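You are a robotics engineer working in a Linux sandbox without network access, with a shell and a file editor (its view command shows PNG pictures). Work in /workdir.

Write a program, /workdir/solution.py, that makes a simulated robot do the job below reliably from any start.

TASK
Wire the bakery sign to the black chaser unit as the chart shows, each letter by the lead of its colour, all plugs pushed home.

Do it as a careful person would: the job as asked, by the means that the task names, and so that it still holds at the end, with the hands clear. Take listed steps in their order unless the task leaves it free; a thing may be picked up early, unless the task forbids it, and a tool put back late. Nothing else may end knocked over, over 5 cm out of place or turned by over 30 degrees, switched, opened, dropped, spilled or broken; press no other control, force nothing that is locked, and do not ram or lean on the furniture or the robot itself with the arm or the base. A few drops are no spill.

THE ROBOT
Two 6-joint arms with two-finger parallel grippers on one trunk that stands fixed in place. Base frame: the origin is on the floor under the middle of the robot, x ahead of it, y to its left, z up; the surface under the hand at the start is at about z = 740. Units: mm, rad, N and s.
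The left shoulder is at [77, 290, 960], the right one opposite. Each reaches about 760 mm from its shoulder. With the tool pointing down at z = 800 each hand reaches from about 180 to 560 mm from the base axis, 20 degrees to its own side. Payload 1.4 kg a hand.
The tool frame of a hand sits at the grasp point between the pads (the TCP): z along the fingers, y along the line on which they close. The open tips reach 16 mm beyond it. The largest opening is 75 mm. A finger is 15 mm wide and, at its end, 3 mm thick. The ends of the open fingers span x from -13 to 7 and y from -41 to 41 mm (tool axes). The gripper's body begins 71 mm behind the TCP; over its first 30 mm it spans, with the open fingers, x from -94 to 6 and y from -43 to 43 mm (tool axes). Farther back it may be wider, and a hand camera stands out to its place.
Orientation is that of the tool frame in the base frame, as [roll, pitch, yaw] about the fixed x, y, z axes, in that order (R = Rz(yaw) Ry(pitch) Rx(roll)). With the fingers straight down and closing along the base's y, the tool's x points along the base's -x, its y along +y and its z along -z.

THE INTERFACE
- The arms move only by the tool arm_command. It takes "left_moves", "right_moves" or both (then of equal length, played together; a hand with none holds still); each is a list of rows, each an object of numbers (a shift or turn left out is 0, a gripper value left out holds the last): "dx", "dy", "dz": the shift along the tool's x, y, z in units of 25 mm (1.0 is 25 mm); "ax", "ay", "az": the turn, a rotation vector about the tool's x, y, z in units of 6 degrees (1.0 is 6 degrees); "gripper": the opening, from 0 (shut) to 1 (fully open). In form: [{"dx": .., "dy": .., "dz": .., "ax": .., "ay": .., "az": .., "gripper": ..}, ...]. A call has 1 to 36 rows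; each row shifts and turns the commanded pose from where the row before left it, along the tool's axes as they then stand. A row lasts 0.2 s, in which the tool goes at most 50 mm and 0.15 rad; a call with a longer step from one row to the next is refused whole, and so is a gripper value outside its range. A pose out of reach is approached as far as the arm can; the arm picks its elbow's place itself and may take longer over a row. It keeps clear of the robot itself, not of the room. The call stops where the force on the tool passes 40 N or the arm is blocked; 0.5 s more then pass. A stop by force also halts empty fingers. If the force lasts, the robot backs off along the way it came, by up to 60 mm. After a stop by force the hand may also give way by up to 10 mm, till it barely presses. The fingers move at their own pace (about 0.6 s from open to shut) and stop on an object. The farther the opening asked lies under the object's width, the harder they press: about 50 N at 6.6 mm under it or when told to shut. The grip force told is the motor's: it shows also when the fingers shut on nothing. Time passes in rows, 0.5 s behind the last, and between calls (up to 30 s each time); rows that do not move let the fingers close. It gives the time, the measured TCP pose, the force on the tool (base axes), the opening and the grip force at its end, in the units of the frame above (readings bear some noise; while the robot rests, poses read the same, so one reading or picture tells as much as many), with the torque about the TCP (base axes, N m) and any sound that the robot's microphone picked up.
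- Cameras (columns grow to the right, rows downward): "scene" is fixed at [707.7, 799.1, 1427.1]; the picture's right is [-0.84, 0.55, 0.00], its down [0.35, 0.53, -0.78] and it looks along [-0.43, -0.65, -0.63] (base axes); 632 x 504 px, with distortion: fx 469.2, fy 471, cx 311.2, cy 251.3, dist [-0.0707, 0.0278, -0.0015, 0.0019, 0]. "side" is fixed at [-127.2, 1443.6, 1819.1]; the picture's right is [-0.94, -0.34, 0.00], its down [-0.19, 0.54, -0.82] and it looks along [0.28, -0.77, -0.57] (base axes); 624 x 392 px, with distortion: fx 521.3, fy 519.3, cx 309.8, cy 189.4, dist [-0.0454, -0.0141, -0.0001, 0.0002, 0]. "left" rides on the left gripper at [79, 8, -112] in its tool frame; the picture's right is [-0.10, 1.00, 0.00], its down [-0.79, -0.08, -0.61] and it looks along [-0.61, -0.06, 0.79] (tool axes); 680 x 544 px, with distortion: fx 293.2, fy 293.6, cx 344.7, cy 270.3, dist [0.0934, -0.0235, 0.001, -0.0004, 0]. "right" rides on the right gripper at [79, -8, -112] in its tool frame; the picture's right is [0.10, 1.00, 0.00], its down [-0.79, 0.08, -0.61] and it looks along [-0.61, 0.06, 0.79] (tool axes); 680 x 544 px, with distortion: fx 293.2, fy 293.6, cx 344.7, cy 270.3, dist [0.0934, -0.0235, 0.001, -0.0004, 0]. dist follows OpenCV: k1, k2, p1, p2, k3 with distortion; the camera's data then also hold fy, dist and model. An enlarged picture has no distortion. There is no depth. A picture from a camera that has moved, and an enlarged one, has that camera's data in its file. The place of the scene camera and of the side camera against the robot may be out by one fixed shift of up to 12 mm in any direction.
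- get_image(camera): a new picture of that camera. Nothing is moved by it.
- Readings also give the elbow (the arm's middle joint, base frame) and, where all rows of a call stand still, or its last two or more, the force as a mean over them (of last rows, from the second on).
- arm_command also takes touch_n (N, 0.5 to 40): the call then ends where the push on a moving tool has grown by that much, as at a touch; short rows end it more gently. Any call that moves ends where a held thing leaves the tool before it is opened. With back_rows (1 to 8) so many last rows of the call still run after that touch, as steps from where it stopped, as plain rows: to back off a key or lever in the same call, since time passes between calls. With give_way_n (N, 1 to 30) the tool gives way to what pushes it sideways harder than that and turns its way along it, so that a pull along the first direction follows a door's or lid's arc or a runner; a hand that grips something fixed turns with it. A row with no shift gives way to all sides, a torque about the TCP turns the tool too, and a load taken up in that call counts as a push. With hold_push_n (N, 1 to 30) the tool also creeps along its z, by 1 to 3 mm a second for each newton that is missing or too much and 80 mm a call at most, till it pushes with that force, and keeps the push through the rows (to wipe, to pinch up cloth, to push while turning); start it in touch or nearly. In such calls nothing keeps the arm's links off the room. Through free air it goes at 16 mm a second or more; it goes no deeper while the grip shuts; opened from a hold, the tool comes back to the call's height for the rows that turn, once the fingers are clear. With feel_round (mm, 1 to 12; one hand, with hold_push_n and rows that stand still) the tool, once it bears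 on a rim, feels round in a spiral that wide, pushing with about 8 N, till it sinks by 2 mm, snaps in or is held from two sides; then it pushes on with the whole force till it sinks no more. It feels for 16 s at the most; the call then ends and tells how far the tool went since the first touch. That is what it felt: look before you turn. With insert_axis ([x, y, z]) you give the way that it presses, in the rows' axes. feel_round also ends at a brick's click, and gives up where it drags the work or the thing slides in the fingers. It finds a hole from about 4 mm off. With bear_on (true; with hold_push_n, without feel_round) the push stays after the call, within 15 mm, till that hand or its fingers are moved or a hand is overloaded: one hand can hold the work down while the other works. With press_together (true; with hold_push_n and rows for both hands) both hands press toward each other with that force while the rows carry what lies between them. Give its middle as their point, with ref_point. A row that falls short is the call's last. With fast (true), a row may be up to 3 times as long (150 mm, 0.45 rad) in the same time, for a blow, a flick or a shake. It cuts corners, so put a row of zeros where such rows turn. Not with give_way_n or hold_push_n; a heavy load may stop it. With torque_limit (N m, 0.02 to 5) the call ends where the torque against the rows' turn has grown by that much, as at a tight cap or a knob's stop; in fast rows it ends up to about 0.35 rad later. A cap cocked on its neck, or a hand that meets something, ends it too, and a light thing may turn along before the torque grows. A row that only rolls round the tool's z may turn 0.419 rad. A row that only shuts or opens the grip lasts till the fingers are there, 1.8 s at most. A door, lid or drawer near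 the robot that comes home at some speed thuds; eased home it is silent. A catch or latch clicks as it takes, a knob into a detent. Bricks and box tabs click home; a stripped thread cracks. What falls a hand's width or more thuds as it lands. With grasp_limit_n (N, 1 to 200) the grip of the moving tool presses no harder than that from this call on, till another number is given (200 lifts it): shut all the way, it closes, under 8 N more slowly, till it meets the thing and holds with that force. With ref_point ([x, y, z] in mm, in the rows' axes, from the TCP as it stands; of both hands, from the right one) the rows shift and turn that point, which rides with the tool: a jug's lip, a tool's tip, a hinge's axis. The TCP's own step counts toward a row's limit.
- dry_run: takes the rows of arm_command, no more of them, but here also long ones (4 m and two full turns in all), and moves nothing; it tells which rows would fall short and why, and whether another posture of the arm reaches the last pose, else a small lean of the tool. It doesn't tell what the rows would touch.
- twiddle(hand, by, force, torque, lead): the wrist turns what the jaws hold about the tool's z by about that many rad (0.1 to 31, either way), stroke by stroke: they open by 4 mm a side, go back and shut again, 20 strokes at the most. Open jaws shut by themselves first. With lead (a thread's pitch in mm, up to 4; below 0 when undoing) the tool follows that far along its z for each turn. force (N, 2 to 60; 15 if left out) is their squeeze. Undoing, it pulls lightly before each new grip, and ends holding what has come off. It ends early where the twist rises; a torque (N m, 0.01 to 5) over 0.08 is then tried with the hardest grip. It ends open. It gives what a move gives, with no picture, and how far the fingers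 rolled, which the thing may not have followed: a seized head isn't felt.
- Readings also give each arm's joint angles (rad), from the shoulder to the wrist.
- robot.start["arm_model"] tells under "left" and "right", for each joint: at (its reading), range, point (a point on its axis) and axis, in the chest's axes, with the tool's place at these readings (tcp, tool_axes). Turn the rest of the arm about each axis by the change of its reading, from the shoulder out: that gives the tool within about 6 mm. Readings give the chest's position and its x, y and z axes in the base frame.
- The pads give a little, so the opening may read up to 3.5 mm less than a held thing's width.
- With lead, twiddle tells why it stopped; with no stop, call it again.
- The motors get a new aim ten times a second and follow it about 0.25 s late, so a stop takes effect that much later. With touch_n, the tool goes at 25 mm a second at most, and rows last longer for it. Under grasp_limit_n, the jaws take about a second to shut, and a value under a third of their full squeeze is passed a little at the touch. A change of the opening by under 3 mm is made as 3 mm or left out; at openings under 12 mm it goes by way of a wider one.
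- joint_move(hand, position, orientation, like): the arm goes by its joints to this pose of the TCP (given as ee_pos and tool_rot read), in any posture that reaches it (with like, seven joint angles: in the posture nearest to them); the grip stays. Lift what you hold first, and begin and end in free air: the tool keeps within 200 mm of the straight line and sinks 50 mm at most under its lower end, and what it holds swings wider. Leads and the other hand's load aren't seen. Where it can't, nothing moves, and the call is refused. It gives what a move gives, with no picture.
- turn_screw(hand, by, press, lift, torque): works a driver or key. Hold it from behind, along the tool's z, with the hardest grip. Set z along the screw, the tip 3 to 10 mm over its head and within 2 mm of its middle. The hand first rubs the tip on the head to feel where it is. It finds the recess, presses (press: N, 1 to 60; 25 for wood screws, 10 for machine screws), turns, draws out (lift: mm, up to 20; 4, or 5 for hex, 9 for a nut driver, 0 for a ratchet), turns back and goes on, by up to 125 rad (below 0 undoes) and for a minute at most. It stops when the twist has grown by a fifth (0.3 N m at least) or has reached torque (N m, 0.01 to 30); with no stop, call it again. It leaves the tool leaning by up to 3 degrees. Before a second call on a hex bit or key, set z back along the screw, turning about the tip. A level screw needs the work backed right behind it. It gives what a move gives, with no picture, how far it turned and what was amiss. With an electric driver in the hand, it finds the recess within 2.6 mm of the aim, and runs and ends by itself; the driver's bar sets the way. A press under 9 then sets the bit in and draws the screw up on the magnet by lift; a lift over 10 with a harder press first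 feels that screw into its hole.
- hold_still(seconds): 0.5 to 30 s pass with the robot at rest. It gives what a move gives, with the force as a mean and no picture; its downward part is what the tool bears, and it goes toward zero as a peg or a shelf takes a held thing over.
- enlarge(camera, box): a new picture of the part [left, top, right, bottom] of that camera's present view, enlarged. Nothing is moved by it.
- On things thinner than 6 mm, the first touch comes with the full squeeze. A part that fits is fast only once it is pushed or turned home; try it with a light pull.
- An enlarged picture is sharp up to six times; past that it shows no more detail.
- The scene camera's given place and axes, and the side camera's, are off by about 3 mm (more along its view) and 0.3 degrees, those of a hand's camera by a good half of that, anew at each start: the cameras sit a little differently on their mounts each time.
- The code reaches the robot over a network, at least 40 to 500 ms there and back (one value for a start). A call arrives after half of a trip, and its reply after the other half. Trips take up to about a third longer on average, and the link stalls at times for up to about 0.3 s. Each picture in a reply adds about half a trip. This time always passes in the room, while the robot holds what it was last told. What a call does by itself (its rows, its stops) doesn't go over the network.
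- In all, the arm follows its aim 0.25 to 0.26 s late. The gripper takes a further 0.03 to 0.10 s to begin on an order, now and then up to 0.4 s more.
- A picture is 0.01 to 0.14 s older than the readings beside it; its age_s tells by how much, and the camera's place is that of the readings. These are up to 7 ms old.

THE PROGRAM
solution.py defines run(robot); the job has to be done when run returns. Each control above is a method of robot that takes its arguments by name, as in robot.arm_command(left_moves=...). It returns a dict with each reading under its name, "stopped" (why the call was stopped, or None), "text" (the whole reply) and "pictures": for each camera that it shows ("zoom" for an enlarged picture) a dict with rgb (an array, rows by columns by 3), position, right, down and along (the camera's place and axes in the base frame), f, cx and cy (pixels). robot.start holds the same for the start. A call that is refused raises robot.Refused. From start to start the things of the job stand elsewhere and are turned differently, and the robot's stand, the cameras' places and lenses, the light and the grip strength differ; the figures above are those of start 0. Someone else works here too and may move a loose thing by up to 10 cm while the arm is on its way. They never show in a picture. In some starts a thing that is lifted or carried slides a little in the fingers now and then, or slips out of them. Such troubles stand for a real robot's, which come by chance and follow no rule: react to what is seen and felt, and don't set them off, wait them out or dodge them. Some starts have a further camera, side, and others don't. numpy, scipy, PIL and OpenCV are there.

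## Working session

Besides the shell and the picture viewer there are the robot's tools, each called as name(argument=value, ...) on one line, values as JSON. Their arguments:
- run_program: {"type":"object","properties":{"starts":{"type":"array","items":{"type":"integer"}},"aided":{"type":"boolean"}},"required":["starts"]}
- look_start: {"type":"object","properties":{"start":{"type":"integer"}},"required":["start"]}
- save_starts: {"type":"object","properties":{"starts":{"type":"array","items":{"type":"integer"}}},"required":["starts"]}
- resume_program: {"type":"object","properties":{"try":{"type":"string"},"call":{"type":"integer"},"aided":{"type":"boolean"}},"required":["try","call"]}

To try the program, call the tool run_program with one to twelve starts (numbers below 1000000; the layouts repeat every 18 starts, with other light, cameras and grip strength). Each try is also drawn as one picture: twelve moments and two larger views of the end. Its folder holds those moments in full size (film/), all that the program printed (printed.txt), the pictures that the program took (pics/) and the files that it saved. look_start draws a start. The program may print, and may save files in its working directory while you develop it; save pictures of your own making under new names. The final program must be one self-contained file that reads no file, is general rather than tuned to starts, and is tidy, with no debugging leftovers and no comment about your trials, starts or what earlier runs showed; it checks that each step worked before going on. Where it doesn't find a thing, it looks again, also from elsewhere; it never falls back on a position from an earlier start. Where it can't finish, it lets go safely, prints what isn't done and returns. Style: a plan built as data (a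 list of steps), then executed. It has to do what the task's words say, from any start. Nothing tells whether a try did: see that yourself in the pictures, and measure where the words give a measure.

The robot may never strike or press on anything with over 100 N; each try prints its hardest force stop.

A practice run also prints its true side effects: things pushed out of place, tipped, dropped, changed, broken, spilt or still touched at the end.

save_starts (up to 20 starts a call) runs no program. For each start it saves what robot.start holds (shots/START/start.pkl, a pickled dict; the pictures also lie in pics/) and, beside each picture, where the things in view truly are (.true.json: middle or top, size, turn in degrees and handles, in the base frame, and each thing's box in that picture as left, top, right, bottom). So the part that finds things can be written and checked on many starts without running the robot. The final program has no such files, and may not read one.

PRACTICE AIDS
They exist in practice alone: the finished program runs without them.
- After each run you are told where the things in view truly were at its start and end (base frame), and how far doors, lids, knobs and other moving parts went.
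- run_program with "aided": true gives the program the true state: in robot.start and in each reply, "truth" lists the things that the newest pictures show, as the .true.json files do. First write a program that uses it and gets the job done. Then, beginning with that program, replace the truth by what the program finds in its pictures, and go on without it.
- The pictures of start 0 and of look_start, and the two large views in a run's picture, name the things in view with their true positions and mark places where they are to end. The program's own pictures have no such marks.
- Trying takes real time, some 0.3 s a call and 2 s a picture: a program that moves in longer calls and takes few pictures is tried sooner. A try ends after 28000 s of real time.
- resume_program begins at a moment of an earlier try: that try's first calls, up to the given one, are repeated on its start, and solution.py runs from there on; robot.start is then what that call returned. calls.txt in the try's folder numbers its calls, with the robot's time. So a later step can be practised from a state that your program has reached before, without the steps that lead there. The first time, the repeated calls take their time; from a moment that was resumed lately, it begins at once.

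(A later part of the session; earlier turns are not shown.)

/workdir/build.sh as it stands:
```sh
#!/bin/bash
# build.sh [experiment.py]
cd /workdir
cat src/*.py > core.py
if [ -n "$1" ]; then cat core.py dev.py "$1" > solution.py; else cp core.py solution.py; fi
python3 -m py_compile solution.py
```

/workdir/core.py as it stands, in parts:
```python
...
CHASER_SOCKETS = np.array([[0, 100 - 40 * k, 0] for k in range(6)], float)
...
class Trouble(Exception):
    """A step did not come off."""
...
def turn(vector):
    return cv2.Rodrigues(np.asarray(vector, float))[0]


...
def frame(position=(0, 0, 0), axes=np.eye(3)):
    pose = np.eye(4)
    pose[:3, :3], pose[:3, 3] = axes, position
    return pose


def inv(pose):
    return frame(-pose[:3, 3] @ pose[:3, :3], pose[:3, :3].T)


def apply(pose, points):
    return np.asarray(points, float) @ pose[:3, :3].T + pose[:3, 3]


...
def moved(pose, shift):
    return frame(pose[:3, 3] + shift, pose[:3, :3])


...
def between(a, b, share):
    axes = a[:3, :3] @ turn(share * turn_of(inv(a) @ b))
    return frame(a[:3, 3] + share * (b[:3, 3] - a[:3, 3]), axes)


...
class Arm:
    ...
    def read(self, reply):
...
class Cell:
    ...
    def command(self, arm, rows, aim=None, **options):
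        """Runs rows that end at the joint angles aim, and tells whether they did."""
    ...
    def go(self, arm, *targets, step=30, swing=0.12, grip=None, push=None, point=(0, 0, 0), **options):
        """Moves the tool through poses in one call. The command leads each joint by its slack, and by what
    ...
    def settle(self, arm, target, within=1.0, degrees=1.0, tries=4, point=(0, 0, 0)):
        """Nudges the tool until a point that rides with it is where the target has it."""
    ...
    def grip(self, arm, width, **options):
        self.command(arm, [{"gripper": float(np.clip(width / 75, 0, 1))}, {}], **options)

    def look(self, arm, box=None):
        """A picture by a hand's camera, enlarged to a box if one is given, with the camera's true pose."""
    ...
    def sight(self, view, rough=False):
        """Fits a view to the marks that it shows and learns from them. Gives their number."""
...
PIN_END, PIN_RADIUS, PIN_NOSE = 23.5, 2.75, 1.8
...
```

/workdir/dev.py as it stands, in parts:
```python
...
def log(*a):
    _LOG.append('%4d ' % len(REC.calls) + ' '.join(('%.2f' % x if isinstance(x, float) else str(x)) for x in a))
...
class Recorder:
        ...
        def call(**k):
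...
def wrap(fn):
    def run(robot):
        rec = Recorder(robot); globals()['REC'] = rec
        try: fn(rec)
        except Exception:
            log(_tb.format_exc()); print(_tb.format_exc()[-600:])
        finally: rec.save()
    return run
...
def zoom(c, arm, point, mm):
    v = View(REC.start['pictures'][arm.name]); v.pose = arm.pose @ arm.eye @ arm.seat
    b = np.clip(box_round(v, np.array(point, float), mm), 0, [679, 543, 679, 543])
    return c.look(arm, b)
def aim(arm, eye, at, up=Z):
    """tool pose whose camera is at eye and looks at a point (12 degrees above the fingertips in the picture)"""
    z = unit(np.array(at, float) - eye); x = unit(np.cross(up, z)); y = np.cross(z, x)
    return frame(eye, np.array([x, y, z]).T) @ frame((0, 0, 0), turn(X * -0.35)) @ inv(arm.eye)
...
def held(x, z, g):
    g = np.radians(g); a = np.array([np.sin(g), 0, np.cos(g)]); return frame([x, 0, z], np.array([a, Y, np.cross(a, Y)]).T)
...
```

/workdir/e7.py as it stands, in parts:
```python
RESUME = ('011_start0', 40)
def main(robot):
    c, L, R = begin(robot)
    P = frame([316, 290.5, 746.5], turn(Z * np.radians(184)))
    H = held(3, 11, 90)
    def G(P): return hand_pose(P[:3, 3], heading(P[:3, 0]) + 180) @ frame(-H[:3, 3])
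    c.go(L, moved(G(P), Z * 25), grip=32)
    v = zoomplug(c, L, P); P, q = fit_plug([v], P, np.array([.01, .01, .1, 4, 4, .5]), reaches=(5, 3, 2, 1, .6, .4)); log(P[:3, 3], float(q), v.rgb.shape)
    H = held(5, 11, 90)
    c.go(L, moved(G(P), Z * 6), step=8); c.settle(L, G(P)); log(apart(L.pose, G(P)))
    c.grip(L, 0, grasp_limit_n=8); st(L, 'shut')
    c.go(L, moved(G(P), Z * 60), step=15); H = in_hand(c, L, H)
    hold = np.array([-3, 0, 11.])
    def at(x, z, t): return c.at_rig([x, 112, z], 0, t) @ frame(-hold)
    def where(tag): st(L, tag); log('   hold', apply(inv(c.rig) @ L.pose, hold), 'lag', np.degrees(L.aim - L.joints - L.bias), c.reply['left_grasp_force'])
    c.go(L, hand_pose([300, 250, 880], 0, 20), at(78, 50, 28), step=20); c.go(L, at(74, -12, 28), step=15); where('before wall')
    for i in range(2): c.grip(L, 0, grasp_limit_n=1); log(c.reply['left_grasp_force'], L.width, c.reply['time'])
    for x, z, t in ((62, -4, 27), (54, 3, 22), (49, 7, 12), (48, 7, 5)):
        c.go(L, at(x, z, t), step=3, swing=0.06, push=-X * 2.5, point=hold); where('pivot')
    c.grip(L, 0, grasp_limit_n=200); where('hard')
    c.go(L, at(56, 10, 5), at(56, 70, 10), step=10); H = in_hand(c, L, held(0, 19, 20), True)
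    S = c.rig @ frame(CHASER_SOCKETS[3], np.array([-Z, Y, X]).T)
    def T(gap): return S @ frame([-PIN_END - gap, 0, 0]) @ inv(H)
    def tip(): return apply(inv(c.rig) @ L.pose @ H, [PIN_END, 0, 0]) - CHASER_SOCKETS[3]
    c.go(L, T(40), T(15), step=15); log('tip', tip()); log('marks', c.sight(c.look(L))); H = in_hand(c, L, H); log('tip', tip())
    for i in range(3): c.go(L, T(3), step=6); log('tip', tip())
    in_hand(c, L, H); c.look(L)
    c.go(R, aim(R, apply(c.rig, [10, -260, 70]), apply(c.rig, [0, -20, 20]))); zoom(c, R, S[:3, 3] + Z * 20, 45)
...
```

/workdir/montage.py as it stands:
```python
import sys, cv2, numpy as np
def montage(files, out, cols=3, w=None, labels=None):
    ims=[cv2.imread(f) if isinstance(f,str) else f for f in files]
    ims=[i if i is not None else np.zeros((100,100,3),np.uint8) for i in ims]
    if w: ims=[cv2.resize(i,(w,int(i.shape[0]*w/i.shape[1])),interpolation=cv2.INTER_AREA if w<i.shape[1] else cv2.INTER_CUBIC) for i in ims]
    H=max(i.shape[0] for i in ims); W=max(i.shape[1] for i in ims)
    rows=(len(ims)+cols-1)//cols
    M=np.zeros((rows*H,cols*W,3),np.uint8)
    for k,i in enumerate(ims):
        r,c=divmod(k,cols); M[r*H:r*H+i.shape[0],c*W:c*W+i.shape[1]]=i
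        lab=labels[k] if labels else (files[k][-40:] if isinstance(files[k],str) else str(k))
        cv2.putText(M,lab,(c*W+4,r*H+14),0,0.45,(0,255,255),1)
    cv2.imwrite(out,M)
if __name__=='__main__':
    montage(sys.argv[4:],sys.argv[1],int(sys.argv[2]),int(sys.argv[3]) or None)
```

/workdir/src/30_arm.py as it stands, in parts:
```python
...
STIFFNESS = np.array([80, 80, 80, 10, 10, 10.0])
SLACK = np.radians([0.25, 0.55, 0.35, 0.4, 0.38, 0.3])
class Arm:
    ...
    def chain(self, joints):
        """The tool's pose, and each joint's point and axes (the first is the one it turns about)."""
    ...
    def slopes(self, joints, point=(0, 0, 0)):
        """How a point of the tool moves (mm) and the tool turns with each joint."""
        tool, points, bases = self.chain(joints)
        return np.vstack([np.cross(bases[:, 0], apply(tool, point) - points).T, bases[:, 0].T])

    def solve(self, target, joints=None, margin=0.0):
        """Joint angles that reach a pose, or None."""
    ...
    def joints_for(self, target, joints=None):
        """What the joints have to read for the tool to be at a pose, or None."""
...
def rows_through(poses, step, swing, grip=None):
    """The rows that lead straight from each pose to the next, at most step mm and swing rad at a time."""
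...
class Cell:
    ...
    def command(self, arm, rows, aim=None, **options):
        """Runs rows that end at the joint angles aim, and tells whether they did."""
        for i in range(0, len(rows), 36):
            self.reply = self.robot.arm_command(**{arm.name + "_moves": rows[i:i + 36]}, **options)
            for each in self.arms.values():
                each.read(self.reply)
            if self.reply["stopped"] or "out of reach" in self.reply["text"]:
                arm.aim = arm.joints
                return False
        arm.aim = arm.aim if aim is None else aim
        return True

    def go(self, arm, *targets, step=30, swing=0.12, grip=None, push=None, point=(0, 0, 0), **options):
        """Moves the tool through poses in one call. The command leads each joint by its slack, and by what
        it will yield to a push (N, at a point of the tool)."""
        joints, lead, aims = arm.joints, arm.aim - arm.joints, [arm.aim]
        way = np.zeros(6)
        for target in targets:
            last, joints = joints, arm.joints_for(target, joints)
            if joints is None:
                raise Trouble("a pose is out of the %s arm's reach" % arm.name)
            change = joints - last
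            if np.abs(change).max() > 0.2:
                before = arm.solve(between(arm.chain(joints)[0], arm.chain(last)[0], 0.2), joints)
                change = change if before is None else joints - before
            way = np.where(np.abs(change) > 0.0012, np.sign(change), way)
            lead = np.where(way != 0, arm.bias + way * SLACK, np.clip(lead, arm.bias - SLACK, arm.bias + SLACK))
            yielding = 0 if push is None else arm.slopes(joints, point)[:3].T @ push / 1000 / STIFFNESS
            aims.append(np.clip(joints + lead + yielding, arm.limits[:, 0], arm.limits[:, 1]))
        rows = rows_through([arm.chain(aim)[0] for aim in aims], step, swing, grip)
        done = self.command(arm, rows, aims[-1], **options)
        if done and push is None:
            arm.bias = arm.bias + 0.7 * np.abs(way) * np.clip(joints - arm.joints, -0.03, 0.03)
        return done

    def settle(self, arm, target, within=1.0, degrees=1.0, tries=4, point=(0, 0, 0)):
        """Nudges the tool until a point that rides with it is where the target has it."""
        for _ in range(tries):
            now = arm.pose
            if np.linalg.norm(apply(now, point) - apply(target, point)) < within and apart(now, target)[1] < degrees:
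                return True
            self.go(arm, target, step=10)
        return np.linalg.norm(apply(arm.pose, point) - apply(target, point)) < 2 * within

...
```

View /workdir/v/m.png

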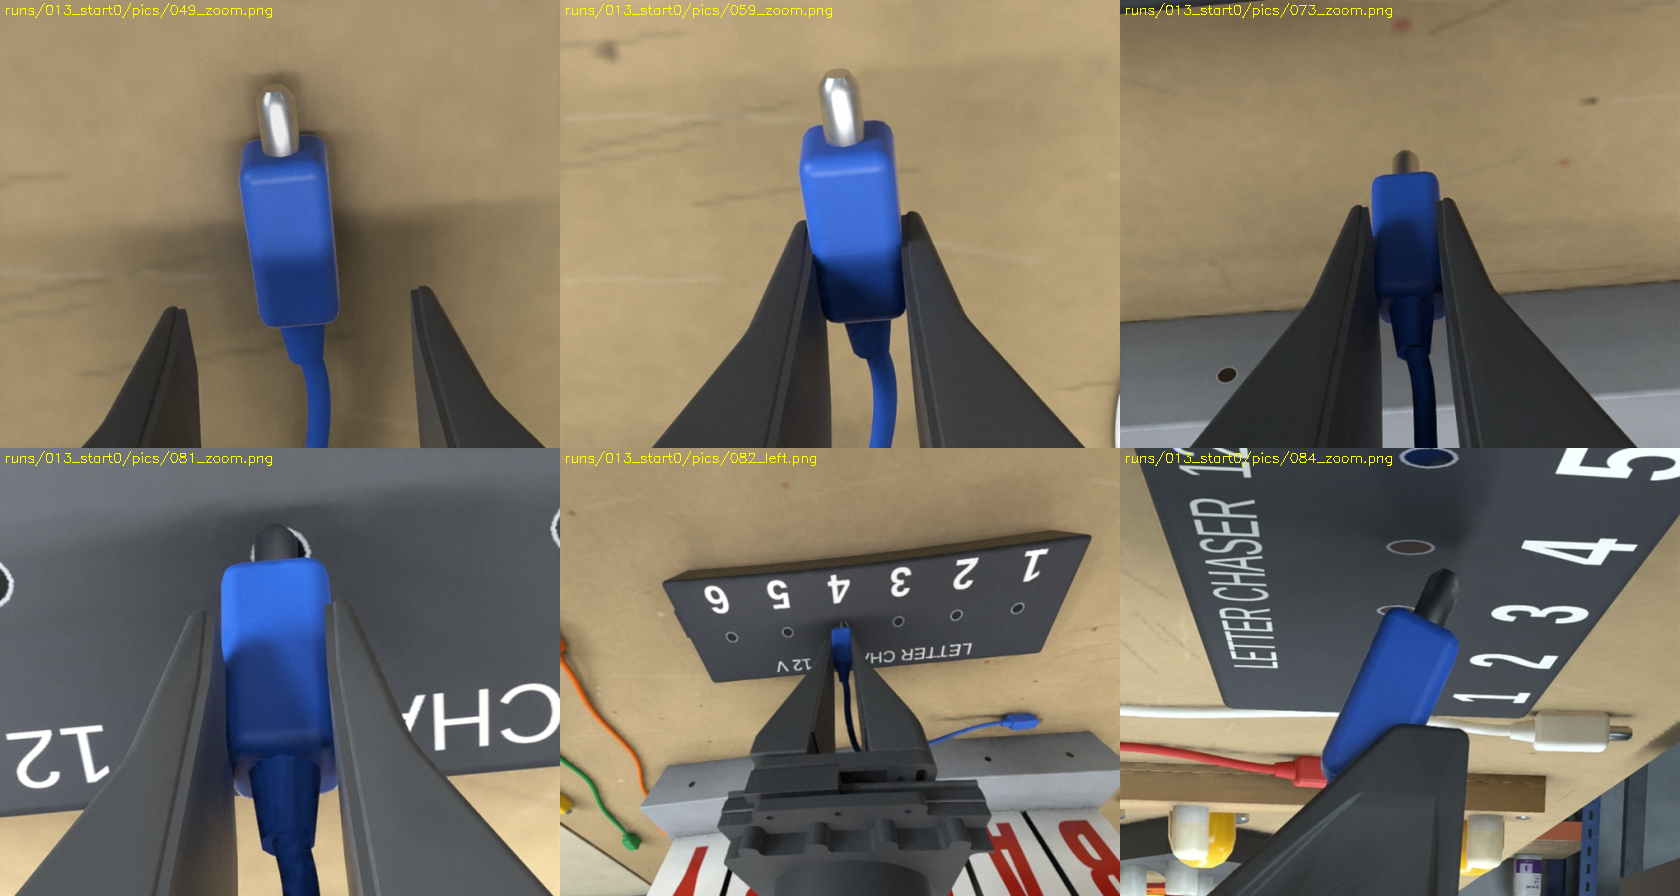

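```bash
cd /workdir; python3 - <<'E'
s=open('e7.py').read()
head=s[:s.index("    S = c.rig @ frame(CHASER_SOCKETS[3]")].replace("('011_start0', 40)","('013_start0', 59)")
open('head7.py','w').write(head)
E
cat head7.py > e9.py; cat >> e9.py <<'E'
    H = moved(held(-8.1, 23.2, 21), Y * 0.4)
    S = c.rig @ frame(CHASER_SOCKETS[3], np.array([-Z, Y, X]).T)
    nose = apply(H, [PIN_END, 0, 0])
    def T(gap, dx=0, dy=0): return moved(S @ frame([-PIN_END - gap, 0, 0]) @ inv(H), [dx, dy, 0])
    def tip(): return apply(inv(c.rig) @ L.pose, nose) - CHASER_SOCKETS[3]
    def tell(tag): log(tag, 'tip', tip(), 'F', L.force, 'lag', np.degrees(L.aim - L.joints - L.bias), 'w', L.width)
    c.go(L, T(40), T(15), step=15); log('marks', c.sight(c.look(L)))
    c.go(R, aim(R, apply(c.rig, [10, -260, 70]), apply(c.rig, [0, -20, 20]))); log('marks', c.sight(c.look(R)))
    c.settle(L, T(3), within=0.6, tries=5, point=nose); tell('hover'); zoom(c, R, S[:3, 3] + Z * 20, 45); zoom(c, L, S[:3, 3] + Z * 10, 30)
    c.go(L, T(-3), step=3); tell('down'); zoom(c, R, S[:3, 3] + Z * 20, 45)
    for f in (3, 8, 14, 20, 28):
        c.go(L, T(min(-3, tip()[2] - 2)), step=3, push=-Z * f, point=nose); tell('push %d' % f); zoom(c, R, S[:3, 3] + Z * 20, 45)
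    c.go(L, L.pose, step=5); tell('relax')
    c.grip(L, 25); tell('open'); c.go(L, moved(L.pose, Z * 50), step=10); zoom(c, R, S[:3, 3] + Z * 20, 45); c.look(L)
run = wrap(main)
E
./build.sh e9.py
```

```text
(no output)
```

resume_program(try="013_start0", call=59, aided=true)

```text
start 0: the program ran to its end; ended at 101 s after 25 calls; force stops 0; side effects: none; picture: runs/014_start0/film.png
truly, at the start (base frame, mm): green jumper lead middle [465.0, -312.0, 743.0]; green barrel plug middle [313.0, -290.0, 746.0], turned -98.0 degrees; green barrel plug middle [616.0, -333.0, 746.0], turned -98.0 degrees; red jumper lead middle [444.0, 435.0, 743.0]; red barrel plug middle [296.0, 472.0, 746.0], turned -104.0 degrees; red barrel plug middle [593.0, 399.0, 746.0], turned -104.0 degrees; yellow jumper lead middle [346.0, -350.0, 743.0]; yellow barrel plug middle [193.0, -341.0, 746.0], turned -93.0 degrees; yellow barrel plug middle [499.0, -359.0, 746.0], turned -93.0 degrees; blue jumper lead middle [483.0, 293.0, 743.0]; blue barrel plug middle [330.0, 286.0, 746.0], turned -87.0 degrees; blue barrel plug middle [636.0, 302.0, 746.0], turned -87.0 degrees; white jumper lead middle [355.0, 350.0, 743.0]; white barrel plug middle [202.0, 345.0, 746.0], turned -88.0 degrees; white barrel plug middle [508.0, 356.0, 746.0], turned -88.0 degrees; orange jumper lead middle [431.0, -240.0, 743.0]
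truly, at the end (base frame, mm): green jumper lead middle [465.0, -312.0, 743.0]; green barrel plug middle [313.0, -290.0, 746.0], turned -98.0 degrees; green barrel plug middle [616.0, -333.0, 746.0], turned -98.0 degrees; red jumper lead middle [444.0, 435.0, 743.0]; red barrel plug middle [296.0, 472.0, 746.0], turned -104.0 degrees; red barrel plug middle [593.0, 399.0, 746.0], turned -104.0 degrees; yellow jumper lead middle [346.0, -350.0, 743.0]; yellow barrel plug middle [193.0, -341.0, 746.0], turned -93.0 degrees; blue jumper lead middle [385.0, 66.0, 799.0]; blue barrel plug middle [290.0, 17.0, 794.0], turned -100.0 degrees; blue barrel plug middle [436.0, 187.0, 749.0], turned -5.0 degrees; white jumper lead middle [355.0, 350.0, 743.0]; white barrel plug middle [202.0, 345.0, 746.0], turned -88.0 degrees; white barrel plug middle [508.0, 356.0, 746.0], turned -88.0 degrees; orange jumper lead middle [431.0, -240.0, 743.0]; orange barrel plug middle [280.0, -213.0, 746.0], turned -100.0 degrees
```

```bash
cd /workdir; tail -22 runs/014_start0/log.txt; P=runs/014_start0/pics; ls $P/*.png | tail -12; python3 montage.py v/m.png 4 450 $(ls $P/*.png | tail -10)
```

```text
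  54 pivot left [312.9 159.9 784.9] [ 1.1 21.3  0.4] F [ 1.5 -1.3 -2.9] w 13.00
  54    hold [ 49.7 114.   -0.1] lag [-0.1 -0.6 -0.2  3.3 -1.7 -0. ] 4.90
  55 pivot left [311.3 159.3 792. ] [ 1.3 11.4  0.1] F [-1.3  0.7  0.1] w 13.00
  55    hold [ 46.4 113.3   6. ] lag [ 0.2  0.7  0.1  3.3 -1.4 -0.5] 4.60
  56 pivot left [310.9 159.2 792.9] [1.1 4.4 0.3] F [-2.6  0.6 -0.4] w 13.00
  56    hold [ 44.6 113.3   6.4] lag [-0.   0.8  0.1  3.2 -1.6 -0.5] 4.60
  57 hard left [310.9 159.  793. ] [1.  4.1 0.5] F [-1.9  0.8  0.9] w 11.90
  57    hold [ 44.6 113.1   6.4] lag [-0.1  0.5  0.5  2.7 -1.6 -0.5] 50.00
  59 in hand [-1.9  0.3 18.2] -3.58 -0.38 0.96
  61 marks 18
  63 marks 8
  65 hover tip [ 0.1 -0.   2.8] F [-0.4 -0.4  1.6] lag [-0.2  0.6  0.3 -0.4 -0.3 -0.3] w 11.90
  68 down tip [ 0.2 -0.2 -2.8] F [0.5 0.3 1.4] lag [ 0.2  0.6  0.3 -0.4  0.3 -0.4] w 11.90
  70 push 3 tip [ 0.4  0.5 -3.1] F [-0.5 -0.3  7. ] lag [-0.2  1.5  0.9  0.1 -1.  -0.4] w 11.90
  72 push 8 tip [-0.9  0.4 -3.9] F [-0.7 -1.4 10.9] lag [-0.2  2.8  1.7  1.7 -1.5 -0.4] w 11.90
  74 push 14 tip [-2.   1.1 -4.9] F [-1.4  0.  17.4] lag [-0.2  4.3  2.8  3.3 -2.2 -0.4] w 11.90
  76    [left hand out of reach, approached as far as the arm can: row 3 (row 3: the arm would meet the robot's body; short by 3.0 mm and 0.017 rad)]
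  76 push 20 tip [-3.   1.  -5.4] F [-1.5  1.6 17.4] lag [-0.2 -0.1  0.2 -0.2 -0.2 -0.1] w 11.90
  78    [left hand out of reach, approached as far as the arm can: row 1 (row 1: the arm would meet the robot's body; short by 3.0 mm and 0.017 rad)]
  78 push 28 tip [-2.9  1.  -5.4] F [-0.9  2.6 18.3] lag [-0.2 -0.1  0.2 -0.2 -0.2 -0.1] w 11.90
  80 relax tip [-2.9  1.  -5.4] F [-0.7  2.4 17.4] lag [-0.2 -0.1  0.2 -0.2 -0.2 -0.1] w 11.90
  81 open tip [-15.7  18.  -25.5] F [ 0.9 -0.6  7.6] lag [-0.2 -3.  -0.9 -0.9  0.2 -0.3] w 24.80
runs/014_start0/pics/078_left.png
runs/014_start0/pics/080_right.png
runs/014_start0/pics/084_zoom.png
runs/014_start0/pics/085_zoom.png
runs/014_start0/pics/087_zoom.png
runs/014_start0/pics/089_zoom.png
runs/014_start0/pics/092_zoom.png
runs/014_start0/pics/094_zoom.png
runs/014_start0/pics/096_zoom.png
runs/014_start0/pics/098_zoom.png
runs/014_start0/pics/103_zoom.png
runs/014_start0/pics/104_left.png
```

View /workdir/v/m.png

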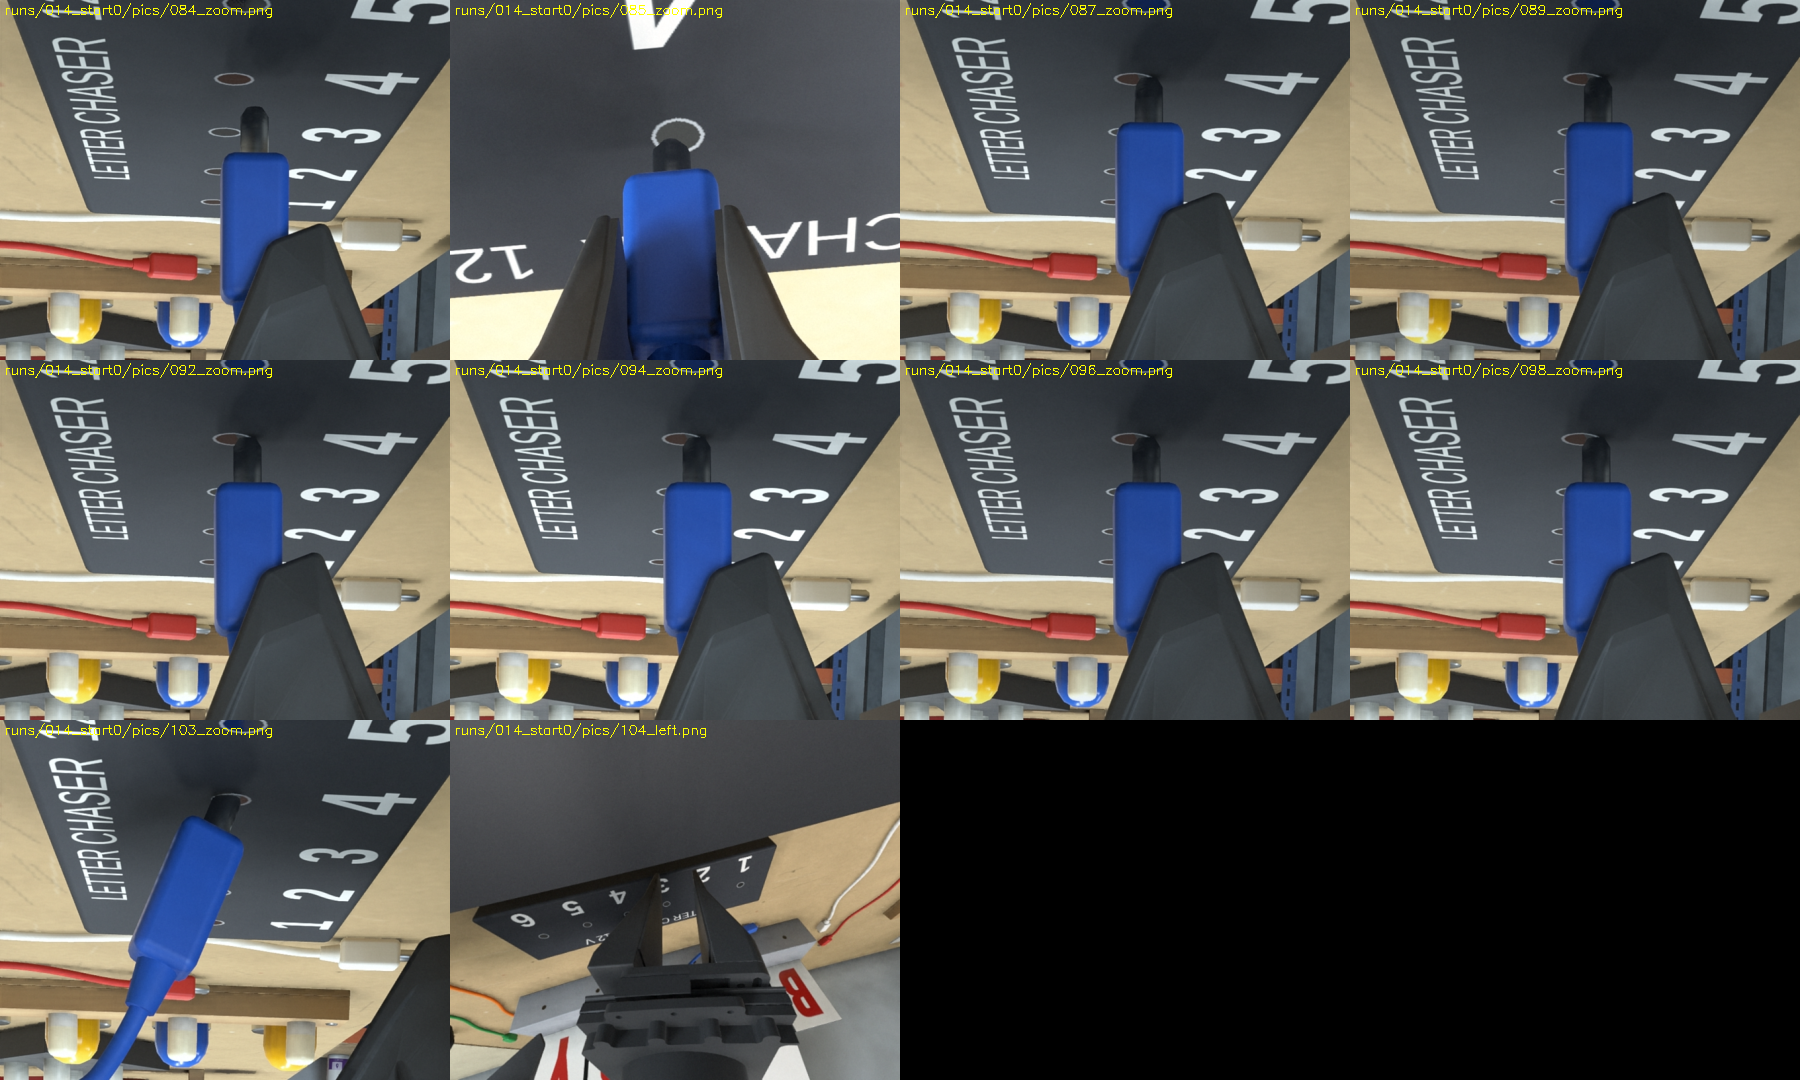

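```bash
cd /workdir; cat head7.py > e9.py; cat >> e9.py <<'E'
    H = moved(held(-6.0, 19.1, 21), Y * 0.6)
    S = c.rig @ frame(CHASER_SOCKETS[3], turn(Z * np.radians(-60)) @ np.array([-Z, Y, X]).T)
    nose = apply(H, [PIN_END, 0, 0])
    def T(gap, dx=0, dy=0): return moved(S @ frame([-PIN_END - gap, 0, 0]) @ inv(H), [dx, dy, 0])
    def tip(): return apply(inv(c.rig) @ L.pose, nose) - CHASER_SOCKETS[3]
    def tell(tag): log(tag, 'tip', tip(), 'F', L.force, 'lag', np.degrees(L.aim - L.joints - L.bias), 'w', L.width)
    c.go(L, T(40), T(15), step=15); log('marks', c.sight(c.look(L)))
    c.go(R, aim(R, apply(c.rig, [10, -260, 70]), apply(c.rig, [0, -20, 20]))); log('marks', c.sight(c.look(R)))
    c.settle(L, T(3), within=0.6, tries=5, point=nose); tell('hover'); zoom(c, R, S[:3, 3] + Z * 20, 45); zoom(c, L, S[:3, 3] + Z * 10, 30)
    c.go(L, T(-3), step=3); tell('down'); zoom(c, R, S[:3, 3] + Z * 20, 45)
    for f in (2, 5, 8, 11, 15, 20, 26):
        c.go(L, T(min(-3, tip()[2] - 1)), step=3, push=-Z * f, point=nose); tell('push %d' % f); zoom(c, R, S[:3, 3] + Z * 20, 45)
    c.go(L, L.pose, step=5, push=Z * 0); tell('relax')
    c.grip(L, 25); tell('open'); c.go(L, moved(L.pose, Z * 50), step=10); zoom(c, R, S[:3, 3] + Z * 20, 45); c.look(L)
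run = wrap(main)
E
./build.sh e9.py
```

```text
(no output)
```

resume_program(try="013_start0", call=59, aided=true)

```text
start 0: the program ran to its end; ended at 113 s after 32 calls; force stops 0; side effects: none; picture: runs/015_start0/film.png
truly, at the start (base frame, mm): green jumper lead middle [465.0, -312.0, 743.0]; green barrel plug middle [313.0, -290.0, 746.0], turned -98.0 degrees; green barrel plug middle [616.0, -333.0, 746.0], turned -98.0 degrees; red jumper lead middle [444.0, 435.0, 743.0]; red barrel plug middle [296.0, 472.0, 746.0], turned -104.0 degrees; red barrel plug middle [593.0, 399.0, 746.0], turned -104.0 degrees; yellow jumper lead middle [346.0, -350.0, 743.0]; yellow barrel plug middle [193.0, -341.0, 746.0], turned -93.0 degrees; yellow barrel plug middle [499.0, -359.0, 746.0], turned -93.0 degrees; blue jumper lead middle [483.0, 293.0, 743.0]; blue barrel plug middle [330.0, 286.0, 746.0], turned -87.0 degrees; blue barrel plug middle [636.0, 302.0, 746.0], turned -87.0 degrees; white jumper lead middle [355.0, 350.0, 743.0]; white barrel plug middle [202.0, 345.0, 746.0], turned -88.0 degrees; white barrel plug middle [508.0, 356.0, 746.0], turned -88.0 degrees; orange jumper lead middle [431.0, -240.0, 743.0]
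truly, at the end (base frame, mm): green jumper lead middle [465.0, -312.0, 743.0]; green barrel plug middle [313.0, -290.0, 746.0], turned -98.0 degrees; green barrel plug middle [616.0, -333.0, 746.0], turned -98.0 degrees; red jumper lead middle [444.0, 435.0, 743.0]; red barrel plug middle [296.0, 472.0, 746.0], turned -104.0 degrees; red barrel plug middle [593.0, 399.0, 746.0], turned -104.0 degrees; yellow jumper lead middle [346.0, -350.0, 743.0]; yellow barrel plug middle [193.0, -341.0, 746.0], turned -93.0 degrees; yellow barrel plug middle [499.0, -359.0, 746.0], turned -93.0 degrees; blue jumper lead middle [383.0, -1.0, 756.0]; blue barrel plug middle [268.0, -17.0, 782.0], turned -123.0 degrees; blue barrel plug middle [424.0, 122.0, 746.0], turned 10.0 degrees; white jumper lead middle [355.0, 350.0, 743.0]; white barrel plug middle [202.0, 345.0, 746.0], turned -88.0 degrees; white barrel plug middle [508.0, 356.0, 746.0], turned -88.0 degrees; orange jumper lead middle [431.0, -240.0, 743.0]
```

```bash
cd /workdir; R=$(ls -d runs/* | tail -1); tail -16 $R/log.txt; python3 montage.py v/m.png 4 450 $(ls $R/pics/*.png | tail -12)
```

```text
  57 hard left [310.9 159.  793. ] [1.  4.1 0.5] F [-1.9  0.8  0.9] w 11.90
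  57    hold [ 44.6 113.1   6.4] lag [-0.1  0.5  0.5  2.7 -1.6 -0.5] 50.00
  59 in hand [-1.9  0.3 18.2] -3.58 -0.38 0.96
  61 marks 11
  63 marks 7
  68 hover tip [ 0.6 -0.7  4.1] F [ 2.9 -0.9 -1.7] lag [ 0.2 -0.3 -0.4 -0.4  0.3 -0.3] w 11.90
  71 down tip [ 2.1 -3.   0.3] F [-0.3 -0.5  2.2] lag [-0.2  0.7  0.4 -0.4 -0.3 -0.3] w 11.90
  73 push 2 tip [ 0.9 -3.1 -0.4] F [0.4 0.2 5.3] lag [ 0.2  1.3  1.   1.2  0.6 -0.2] w 11.90
  75 push 5 tip [-0.5 -3.2 -0.9] F [-2.1  3.2  7. ] lag [-0.1  2.   1.5  2.5  0.6  0.2] w 11.90
  77 push 8 tip [ 0.5 -1.9 -1.3] F [-0.5 -2.2 11. ] lag [-0.2  2.7  2.   3.8  0.8 -0.4] w 11.90
  79 push 11 tip [-0.4 -1.1 -2. ] F [-0.9 -2.4 14. ] lag [-0.2  3.4  2.5  4.9  1.  -0.4] w 11.90
  81 push 15 tip [-1.6 -0.4 -2.7] F [-2.  -0.5 17.4] lag [-0.3  4.4  3.1  5.8  1.1 -0.5] w 11.90
  83 push 20 tip [-4.4  1.7 -4.6] F [-0.5 -0.5 21.4] lag [-0.3  5.7  3.7  7.8  1.5 -0.4] w 11.90
  85 push 26 tip [-6.6  3.5 -8.5] F [-0.8 -2.1 26.2] lag [-0.4  6.7  4.5  9.5  1.8 -0.4] w 11.90
  87 relax tip [ 1.5 -2.7 -0.5] F [-0.1 -0.6  6.9] lag [ 0.1  1.3  1.1  0.7  0.3 -0.2] w 11.90
  88 open tip [-4.2  4.5 -7.5] F [-2.   1.   2.9] lag [ 0.1  0.8  0.1  0.7  0.3 -0.3] w 24.80
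```

View /workdir/v/m.png

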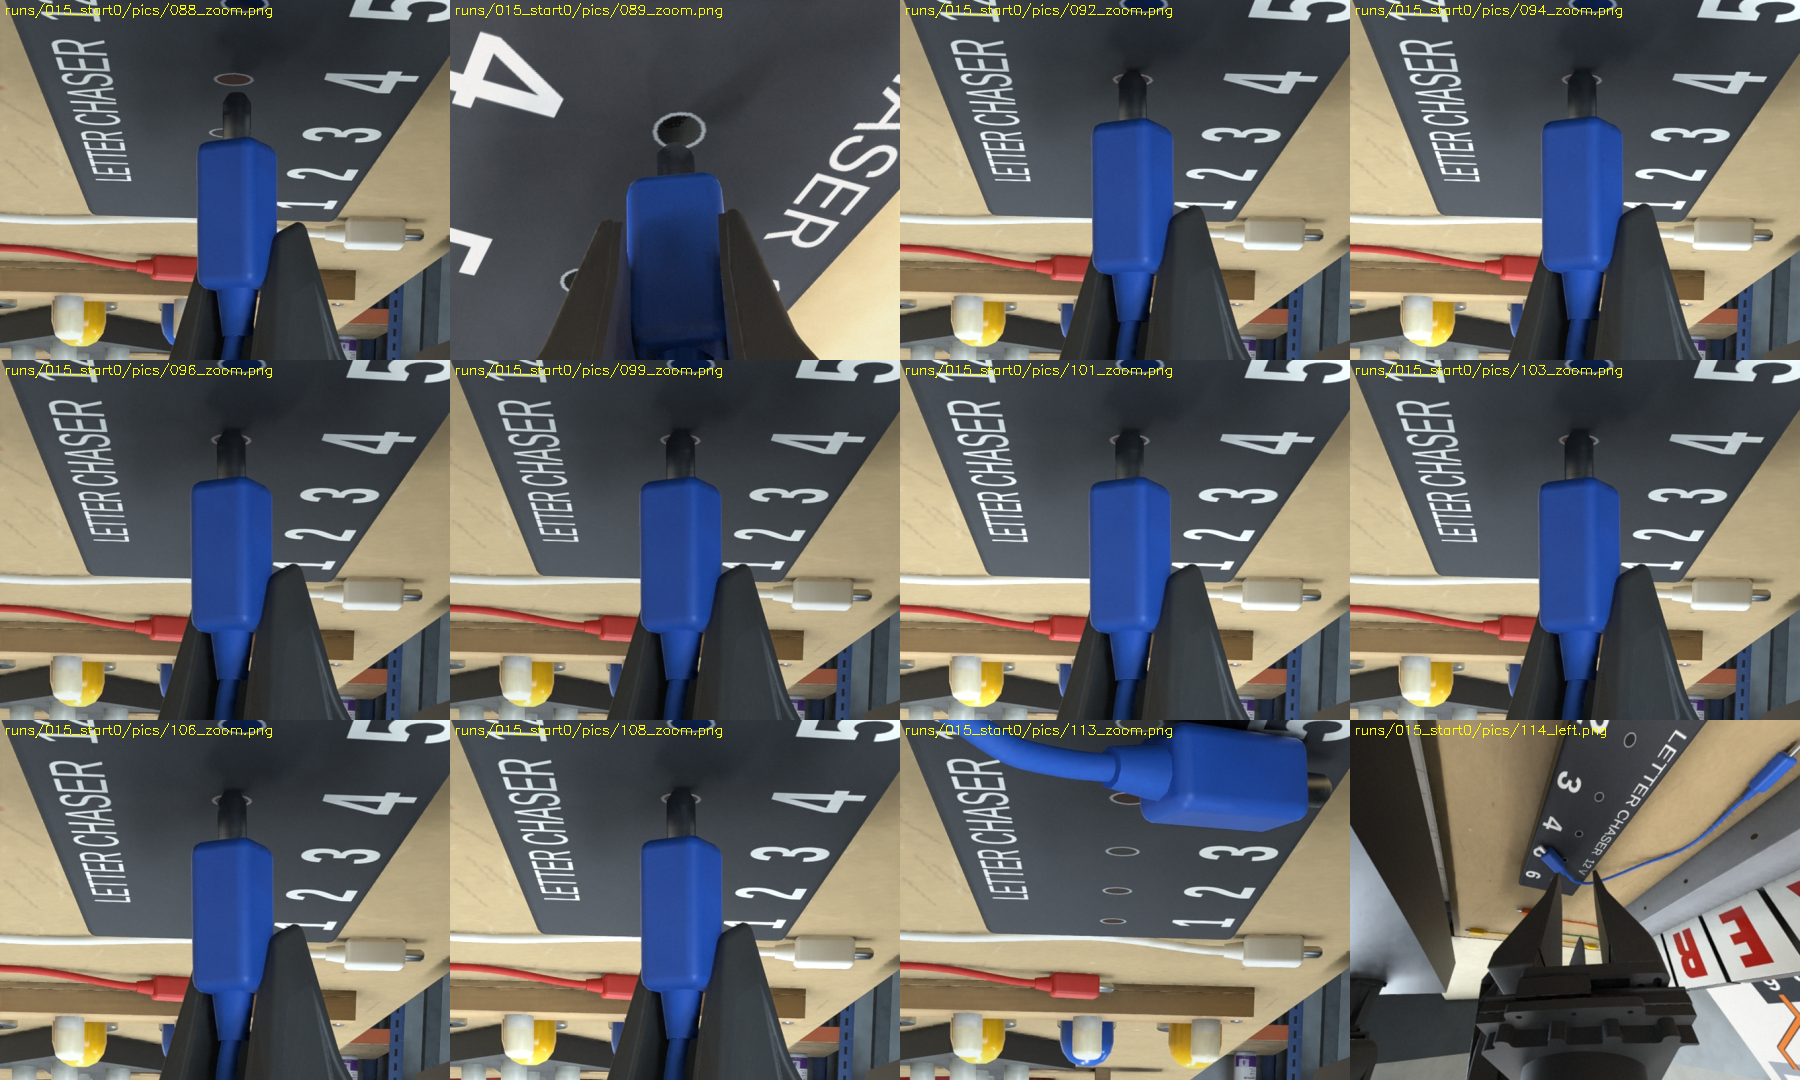

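```bash
cd /workdir; python3 - <<'E'
s=open('e9.py').read()
head=s[:s.index("    for f in (2, 5")].replace("('013_start0', 59)","('015_start0', 72)")
open('head9.py','w').write(head)
E
cat head9.py > e10.py; cat >> e10.py <<'E'
    axis = [float(x) for x in H[:3, 0]]
    c.command(L, [{}] * 3, hold_push_n=15, feel_round=5, insert_axis=axis); tell('felt'); log(c.reply['text'], c.reply['time']); zoom(c, R, S[:3, 3] + Z * 20, 45)
    c.command(L, [{}] * 3, hold_push_n=25, feel_round=8, insert_axis=axis); tell('felt'); log(c.reply['text'], c.reply['time']); zoom(c, R, S[:3, 3] + Z * 20, 45)
run = wrap(main)
E
./build.sh e10.py
```

```text
(no output)
```

resume_program(try="015_start0", call=72, aided=true)

```text
start 0: the program ran to its end; ended at 129 s after 4 calls; force stops 0; side effects: bakery blue a is still touched; bakery blue is still touched; picture: runs/016_start0/film.png
truly, at the start (base frame, mm): green jumper lead middle [465.0, -312.0, 743.0]; green barrel plug middle [313.0, -290.0, 746.0], turned -98.0 degrees; green barrel plug middle [616.0, -333.0, 746.0], turned -98.0 degrees; red jumper lead middle [444.0, 435.0, 743.0]; red barrel plug middle [296.0, 472.0, 746.0], turned -104.0 degrees; red barrel plug middle [593.0, 399.0, 746.0], turned -104.0 degrees; yellow jumper lead middle [346.0, -350.0, 743.0]; yellow barrel plug middle [193.0, -341.0, 746.0], turned -93.0 degrees; yellow barrel plug middle [499.0, -359.0, 746.0], turned -93.0 degrees; blue jumper lead middle [483.0, 293.0, 743.0]; blue barrel plug middle [330.0, 286.0, 746.0], turned -87.0 degrees; blue barrel plug middle [636.0, 302.0, 746.0], turned -87.0 degrees; white jumper lead middle [355.0, 350.0, 743.0]; white barrel plug middle [202.0, 345.0, 746.0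], turned -88.0 degrees; white barrel plug middle [508.0, 356.0, 746.0], turned -88.0 degrees; orange jumper lead middle [431.0, -240.0, 743.0]
truly, at the end (base frame, mm): green jumper lead middle [465.0, -312.0, 743.0]; green barrel plug middle [313.0, -290.0, 746.0], turned -98.0 degrees; green barrel plug middle [616.0, -333.0, 746.0], turned -98.0 degrees; red jumper lead middle [444.0, 435.0, 743.0]; red barrel plug middle [296.0, 472.0, 746.0], turned -104.0 degrees; red barrel plug middle [593.0, 399.0, 746.0], turned -104.0 degrees; yellow jumper lead middle [346.0, -350.0, 743.0]; yellow barrel plug middle [193.0, -341.0, 746.0], turned -93.0 degrees; blue jumper lead middle [361.0, 22.0, 807.0]; blue barrel plug middle [283.0, 17.0, 797.0], turned -151.0 degrees; blue barrel plug middle [414.0, 119.0, 748.0], turned -4.0 degrees; white jumper lead middle [355.0, 350.0, 743.0]; white barrel plug middle [202.0, 345.0, 746.0], turned -88.0 degrees; white barrel plug middle [508.0, 356.0, 746.0], turned -88.0 degrees; orange jumper lead middle [431.0, -240.0, 743.0]; orange barrel plug middle [280.0, -213.0, 746.0], turned -100.0 degrees
```

```bash
cd /workdir; R=$(ls -d runs/* | tail -1); sed -n '/ 71 down/,$p' $R/log.txt | grep -v '^right_\|^chest\|elbow\|joint ang'; python3 montage.py v/m.png 3 450 $(ls $R/pics/*.png | tail -3)
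```

```text
  71 down tip [ 2.1 -3.   0.3] F [-0.3 -0.5  2.2] lag [-0.2  0.7  0.4 -0.4 -0.3 -0.3] w 11.90
  73    [the left tool went since the first touch: [1.3, 0.9, -0.3]]
  73 felt tip [ 2.9 -2.4 -1.2] F [-6.6  6.2 12. ] lag [ 1.4  0.8 -0.4  0.8  2.3  0.5] w 11.90
  73 time: 112.5
left_ee_pos: [271.6, 18.6, 819.3]
left_tool_rot: [-3.085, 0.454, 2.152]
left_ft_force: [-6.6, 6.2, 12.0]
left_mean force: [-2.64, 3.47, 11.01]
left_moment: [0.04, -0.01, 0.05]
left_grip_width: 11.9
left_grasp_force: 50.1
left joints allow a turn about the tool's z of: [1.92, -2.269]
the left tool went since the first touch: [1.3, 0.9, -0.3]
  75    [the left tool went since the first touch: [1.4, 1.4, -0.5]]
  75 felt tip [ 3.4 -1.7 -1.5] F [-7.5  3.  11.2] lag [ 3.1  1.4 -1.9  2.6  5.4  1.9] w 11.90
  75 time: 129.4
left_ee_pos: [273.3, 21.2, 818.9]
left_tool_rot: [-3.046, 0.478, 2.154]
left_ft_force: [-7.5, 3.0, 11.2]
left_mean force: [-3.37, 2.68, 11.21]
left_moment: [-0.05, 0.09, 0.07]
left_grip_width: 11.9
left_grasp_force: 50.0
left joints allow a turn about the tool's z of: [1.92, -2.269]
the left tool went since the first touch: [1.4, 1.4, -0.5]
```

View /workdir/v/m.png

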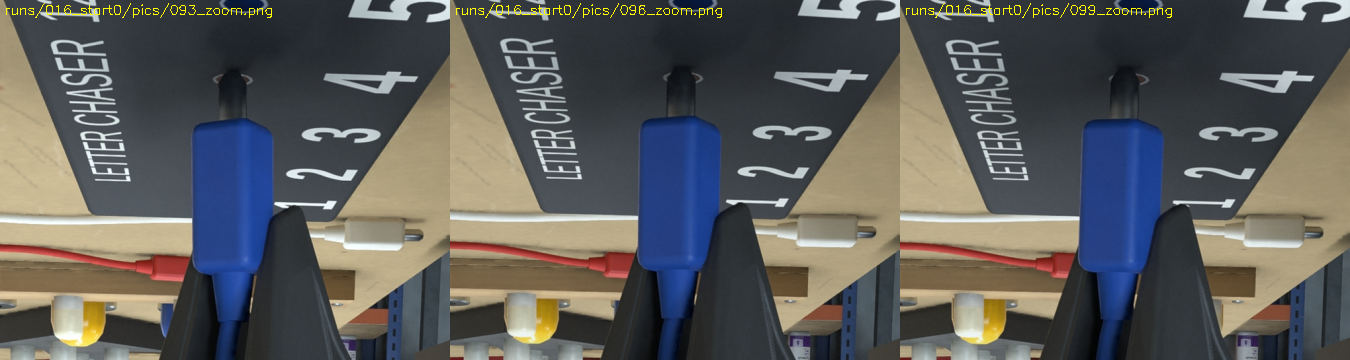

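```bash
cd /workdir; python3 - <<'E'
s=open('src/30_arm.py').read()
a=s.index("    def go(self, arm"); b=s.index("    def settle(")
new='''    def drive(self, arm, stops, step=30, swing=0.12, grip=None, push=None, point=(0, 0, 0), **options):
        """Moves through joint angles in one call. The command leads each joint by its slack, and by what
        it will yield to a push (N, at a point of the tool)."""
        joints, lead, aims = arm.joints, arm.aim - arm.joints, [arm.aim]
        way = np.zeros(6)
        for stop in stops:
            last, joints = joints, stop
            change = joints - last
            long = np.abs(change).max() > 0.2
            if long:
                before = arm.solve(between(arm.chain(joints)[0], arm.chain(last)[0], 0.2), joints)
                change = change if before is None else joints - before
            way = np.where(np.abs(change) > 0.0008, np.sign(change), way)
            lead = np.where(way != 0, arm.bias + way * SLACK, np.clip(lead, arm.bias - SLACK, arm.bias + SLACK))
            yielding = 0 if push is None else arm.slopes(joints, point)[:3].T @ push / 1000 / STIFFNESS
            if not long and push is None:
                aims.append(last + lead - 0.2 * way * SLACK)
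            aims.append(joints + lead + yielding)
        aims = np.clip(aims, arm.limits[:, 0], arm.limits[:, 1])
        rows = rows_through([arm.chain(aim)[0] for aim in aims], step, swing, grip)
        done = self.command(arm, rows, aims[-1], **options)
        if done and push is None:
            arm.bias = arm.bias + 0.7 * np.abs(way) * np.clip(joints - arm.joints, -0.03, 0.03)
        return done

    def go(self, arm, *targets, **options):
        """Moves the tool through poses in one call."""
        stops = [arm.joints]
        for target in targets:
            stops.append(arm.joints_for(target, stops[-1]))
            if stops[-1] is None:
                raise Trouble("a pose is out of the %s arm's reach" % arm.name)
        return self.drive(arm, stops[1:], **options)

'''
s=s[:a]+new+s[b:]
s=s.replace('''            if self.reply["stopped"] or "out of reach" in self.reply["text"]:
                arm.aim = arm.joints
                return False
        arm.aim = arm.aim if aim is None else aim
        return True''','''            if self.reply["stopped"]:
                arm.aim = arm.joints
                return False
        arm.aim = arm.aim if aim is None else aim
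        return "out of reach" not in self.reply["text"]''')
open('src/30_arm.py','w').write(s)
s=open('e9.py').read()
head=s[:s.index("    c.settle(L, T(3), within")].replace("('013_start0', 59)","('015_start0', 63)")
open('head9.py','w').write(head)
E
cat head9.py > e10.py; cat >> e10.py <<'E'
    def line_up(goal, mover=1, steer=(3, 4)):
        for k in range(8):
            J = L.slopes(L.joints, nose)[:3]; use = list(steer) + [mover]
            d = np.linalg.solve(J[:, use], goal - apply(L.pose, nose)); eff = d * np.linalg.norm(J[:, use], axis=0)
            log('   effects', eff)
            ch = np.zeros(6); ch[list(steer)] = d[:2] * (np.abs(eff[:2]) > 0.3)
            if not ch.any(): break
            c.drive(L, [L.joints + ch], step=5)
        ch = np.zeros(6); ch[mover] = d[2]; return ch, np.linalg.norm(J[:, mover])
    for off in ([0, 0, 0], [1, 0, 0], [-1, 0, 0], [0, 1, 0], [0, -1, 0], [2, 0, 0], [-2, 0, 0], [0, 2, 0], [0, -2, 0]):
        c.go(L, T(9), T(4), step=4); tell('hover %s' % off)
        ch, lever = line_up(S[:3, 3] + off - Z * 0.5)
        c.drive(L, [L.joints + ch + np.sign(ch) * 4 / lever], step=2, push=-Z * 0.01); tell('poke'); zoom(c, R, S[:3, 3] + Z * 20, 30); zoom(c, L, S[:3, 3] + Z * 10, 30)
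        c.go(L, moved(L.pose, Z * 8), step=4)
run = wrap(main)
E
./build.sh e10.py
```

```text
(no output)
```

resume_program(try="015_start0", call=63, aided=true)

```text
start 0: the program ran to its end; ended at 189 s after 93 calls; force stops 0; side effects: bakery blue a is still touched; bakery blue is still touched; picture: runs/017_start0/film.png
truly, at the start (base frame, mm): green jumper lead middle [465.0, -312.0, 743.0]; green barrel plug middle [313.0, -290.0, 746.0], turned -98.0 degrees; green barrel plug middle [616.0, -333.0, 746.0], turned -98.0 degrees; red jumper lead middle [444.0, 435.0, 743.0]; red barrel plug middle [296.0, 472.0, 746.0], turned -104.0 degrees; red barrel plug middle [593.0, 399.0, 746.0], turned -104.0 degrees; yellow jumper lead middle [346.0, -350.0, 743.0]; yellow barrel plug middle [193.0, -341.0, 746.0], turned -93.0 degrees; yellow barrel plug middle [499.0, -359.0, 746.0], turned -93.0 degrees; blue jumper lead middle [483.0, 293.0, 743.0]; blue barrel plug middle [330.0, 286.0, 746.0], turned -87.0 degrees; blue barrel plug middle [636.0, 302.0, 746.0], turned -87.0 degrees; white jumper lead middle [355.0, 350.0, 743.0]; white barrel plug middle [202.0, 345.0, 746.0], turned -88.0 degrees; white barrel plug middle [508.0, 356.0, 746.0], turned -88.0 degrees; orange jumper lead middle [431.0, -240.0, 743.0]
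truly, at the end (base frame, mm): green jumper lead middle [465.0, -312.0, 743.0]; green barrel plug middle [313.0, -290.0, 746.0], turned -98.0 degrees; green barrel plug middle [616.0, -333.0, 746.0], turned -98.0 degrees; red jumper lead middle [444.0, 435.0, 743.0]; red barrel plug middle [296.0, 472.0, 746.0], turned -104.0 degrees; red barrel plug middle [593.0, 399.0, 746.0], turned -104.0 degrees; yellow jumper lead middle [346.0, -350.0, 743.0]; yellow barrel plug middle [193.0, -341.0, 746.0], turned -93.0 degrees; blue jumper lead middle [358.0, 22.0, 813.0]; blue barrel plug middle [281.0, 18.0, 804.0], turned -150.0 degrees; blue barrel plug middle [414.0, 120.0, 750.0], turned -5.0 degrees; white jumper lead middle [355.0, 350.0, 743.0]; white barrel plug middle [202.0, 345.0, 746.0], turned -88.0 degrees; white barrel plug middle [508.0, 356.0, 746.0], turned -88.0 degrees; orange jumper lead middle [431.0, -240.0, 743.0]; orange barrel plug middle [280.0, -213.0, 746.0], turned -100.0 degrees
```

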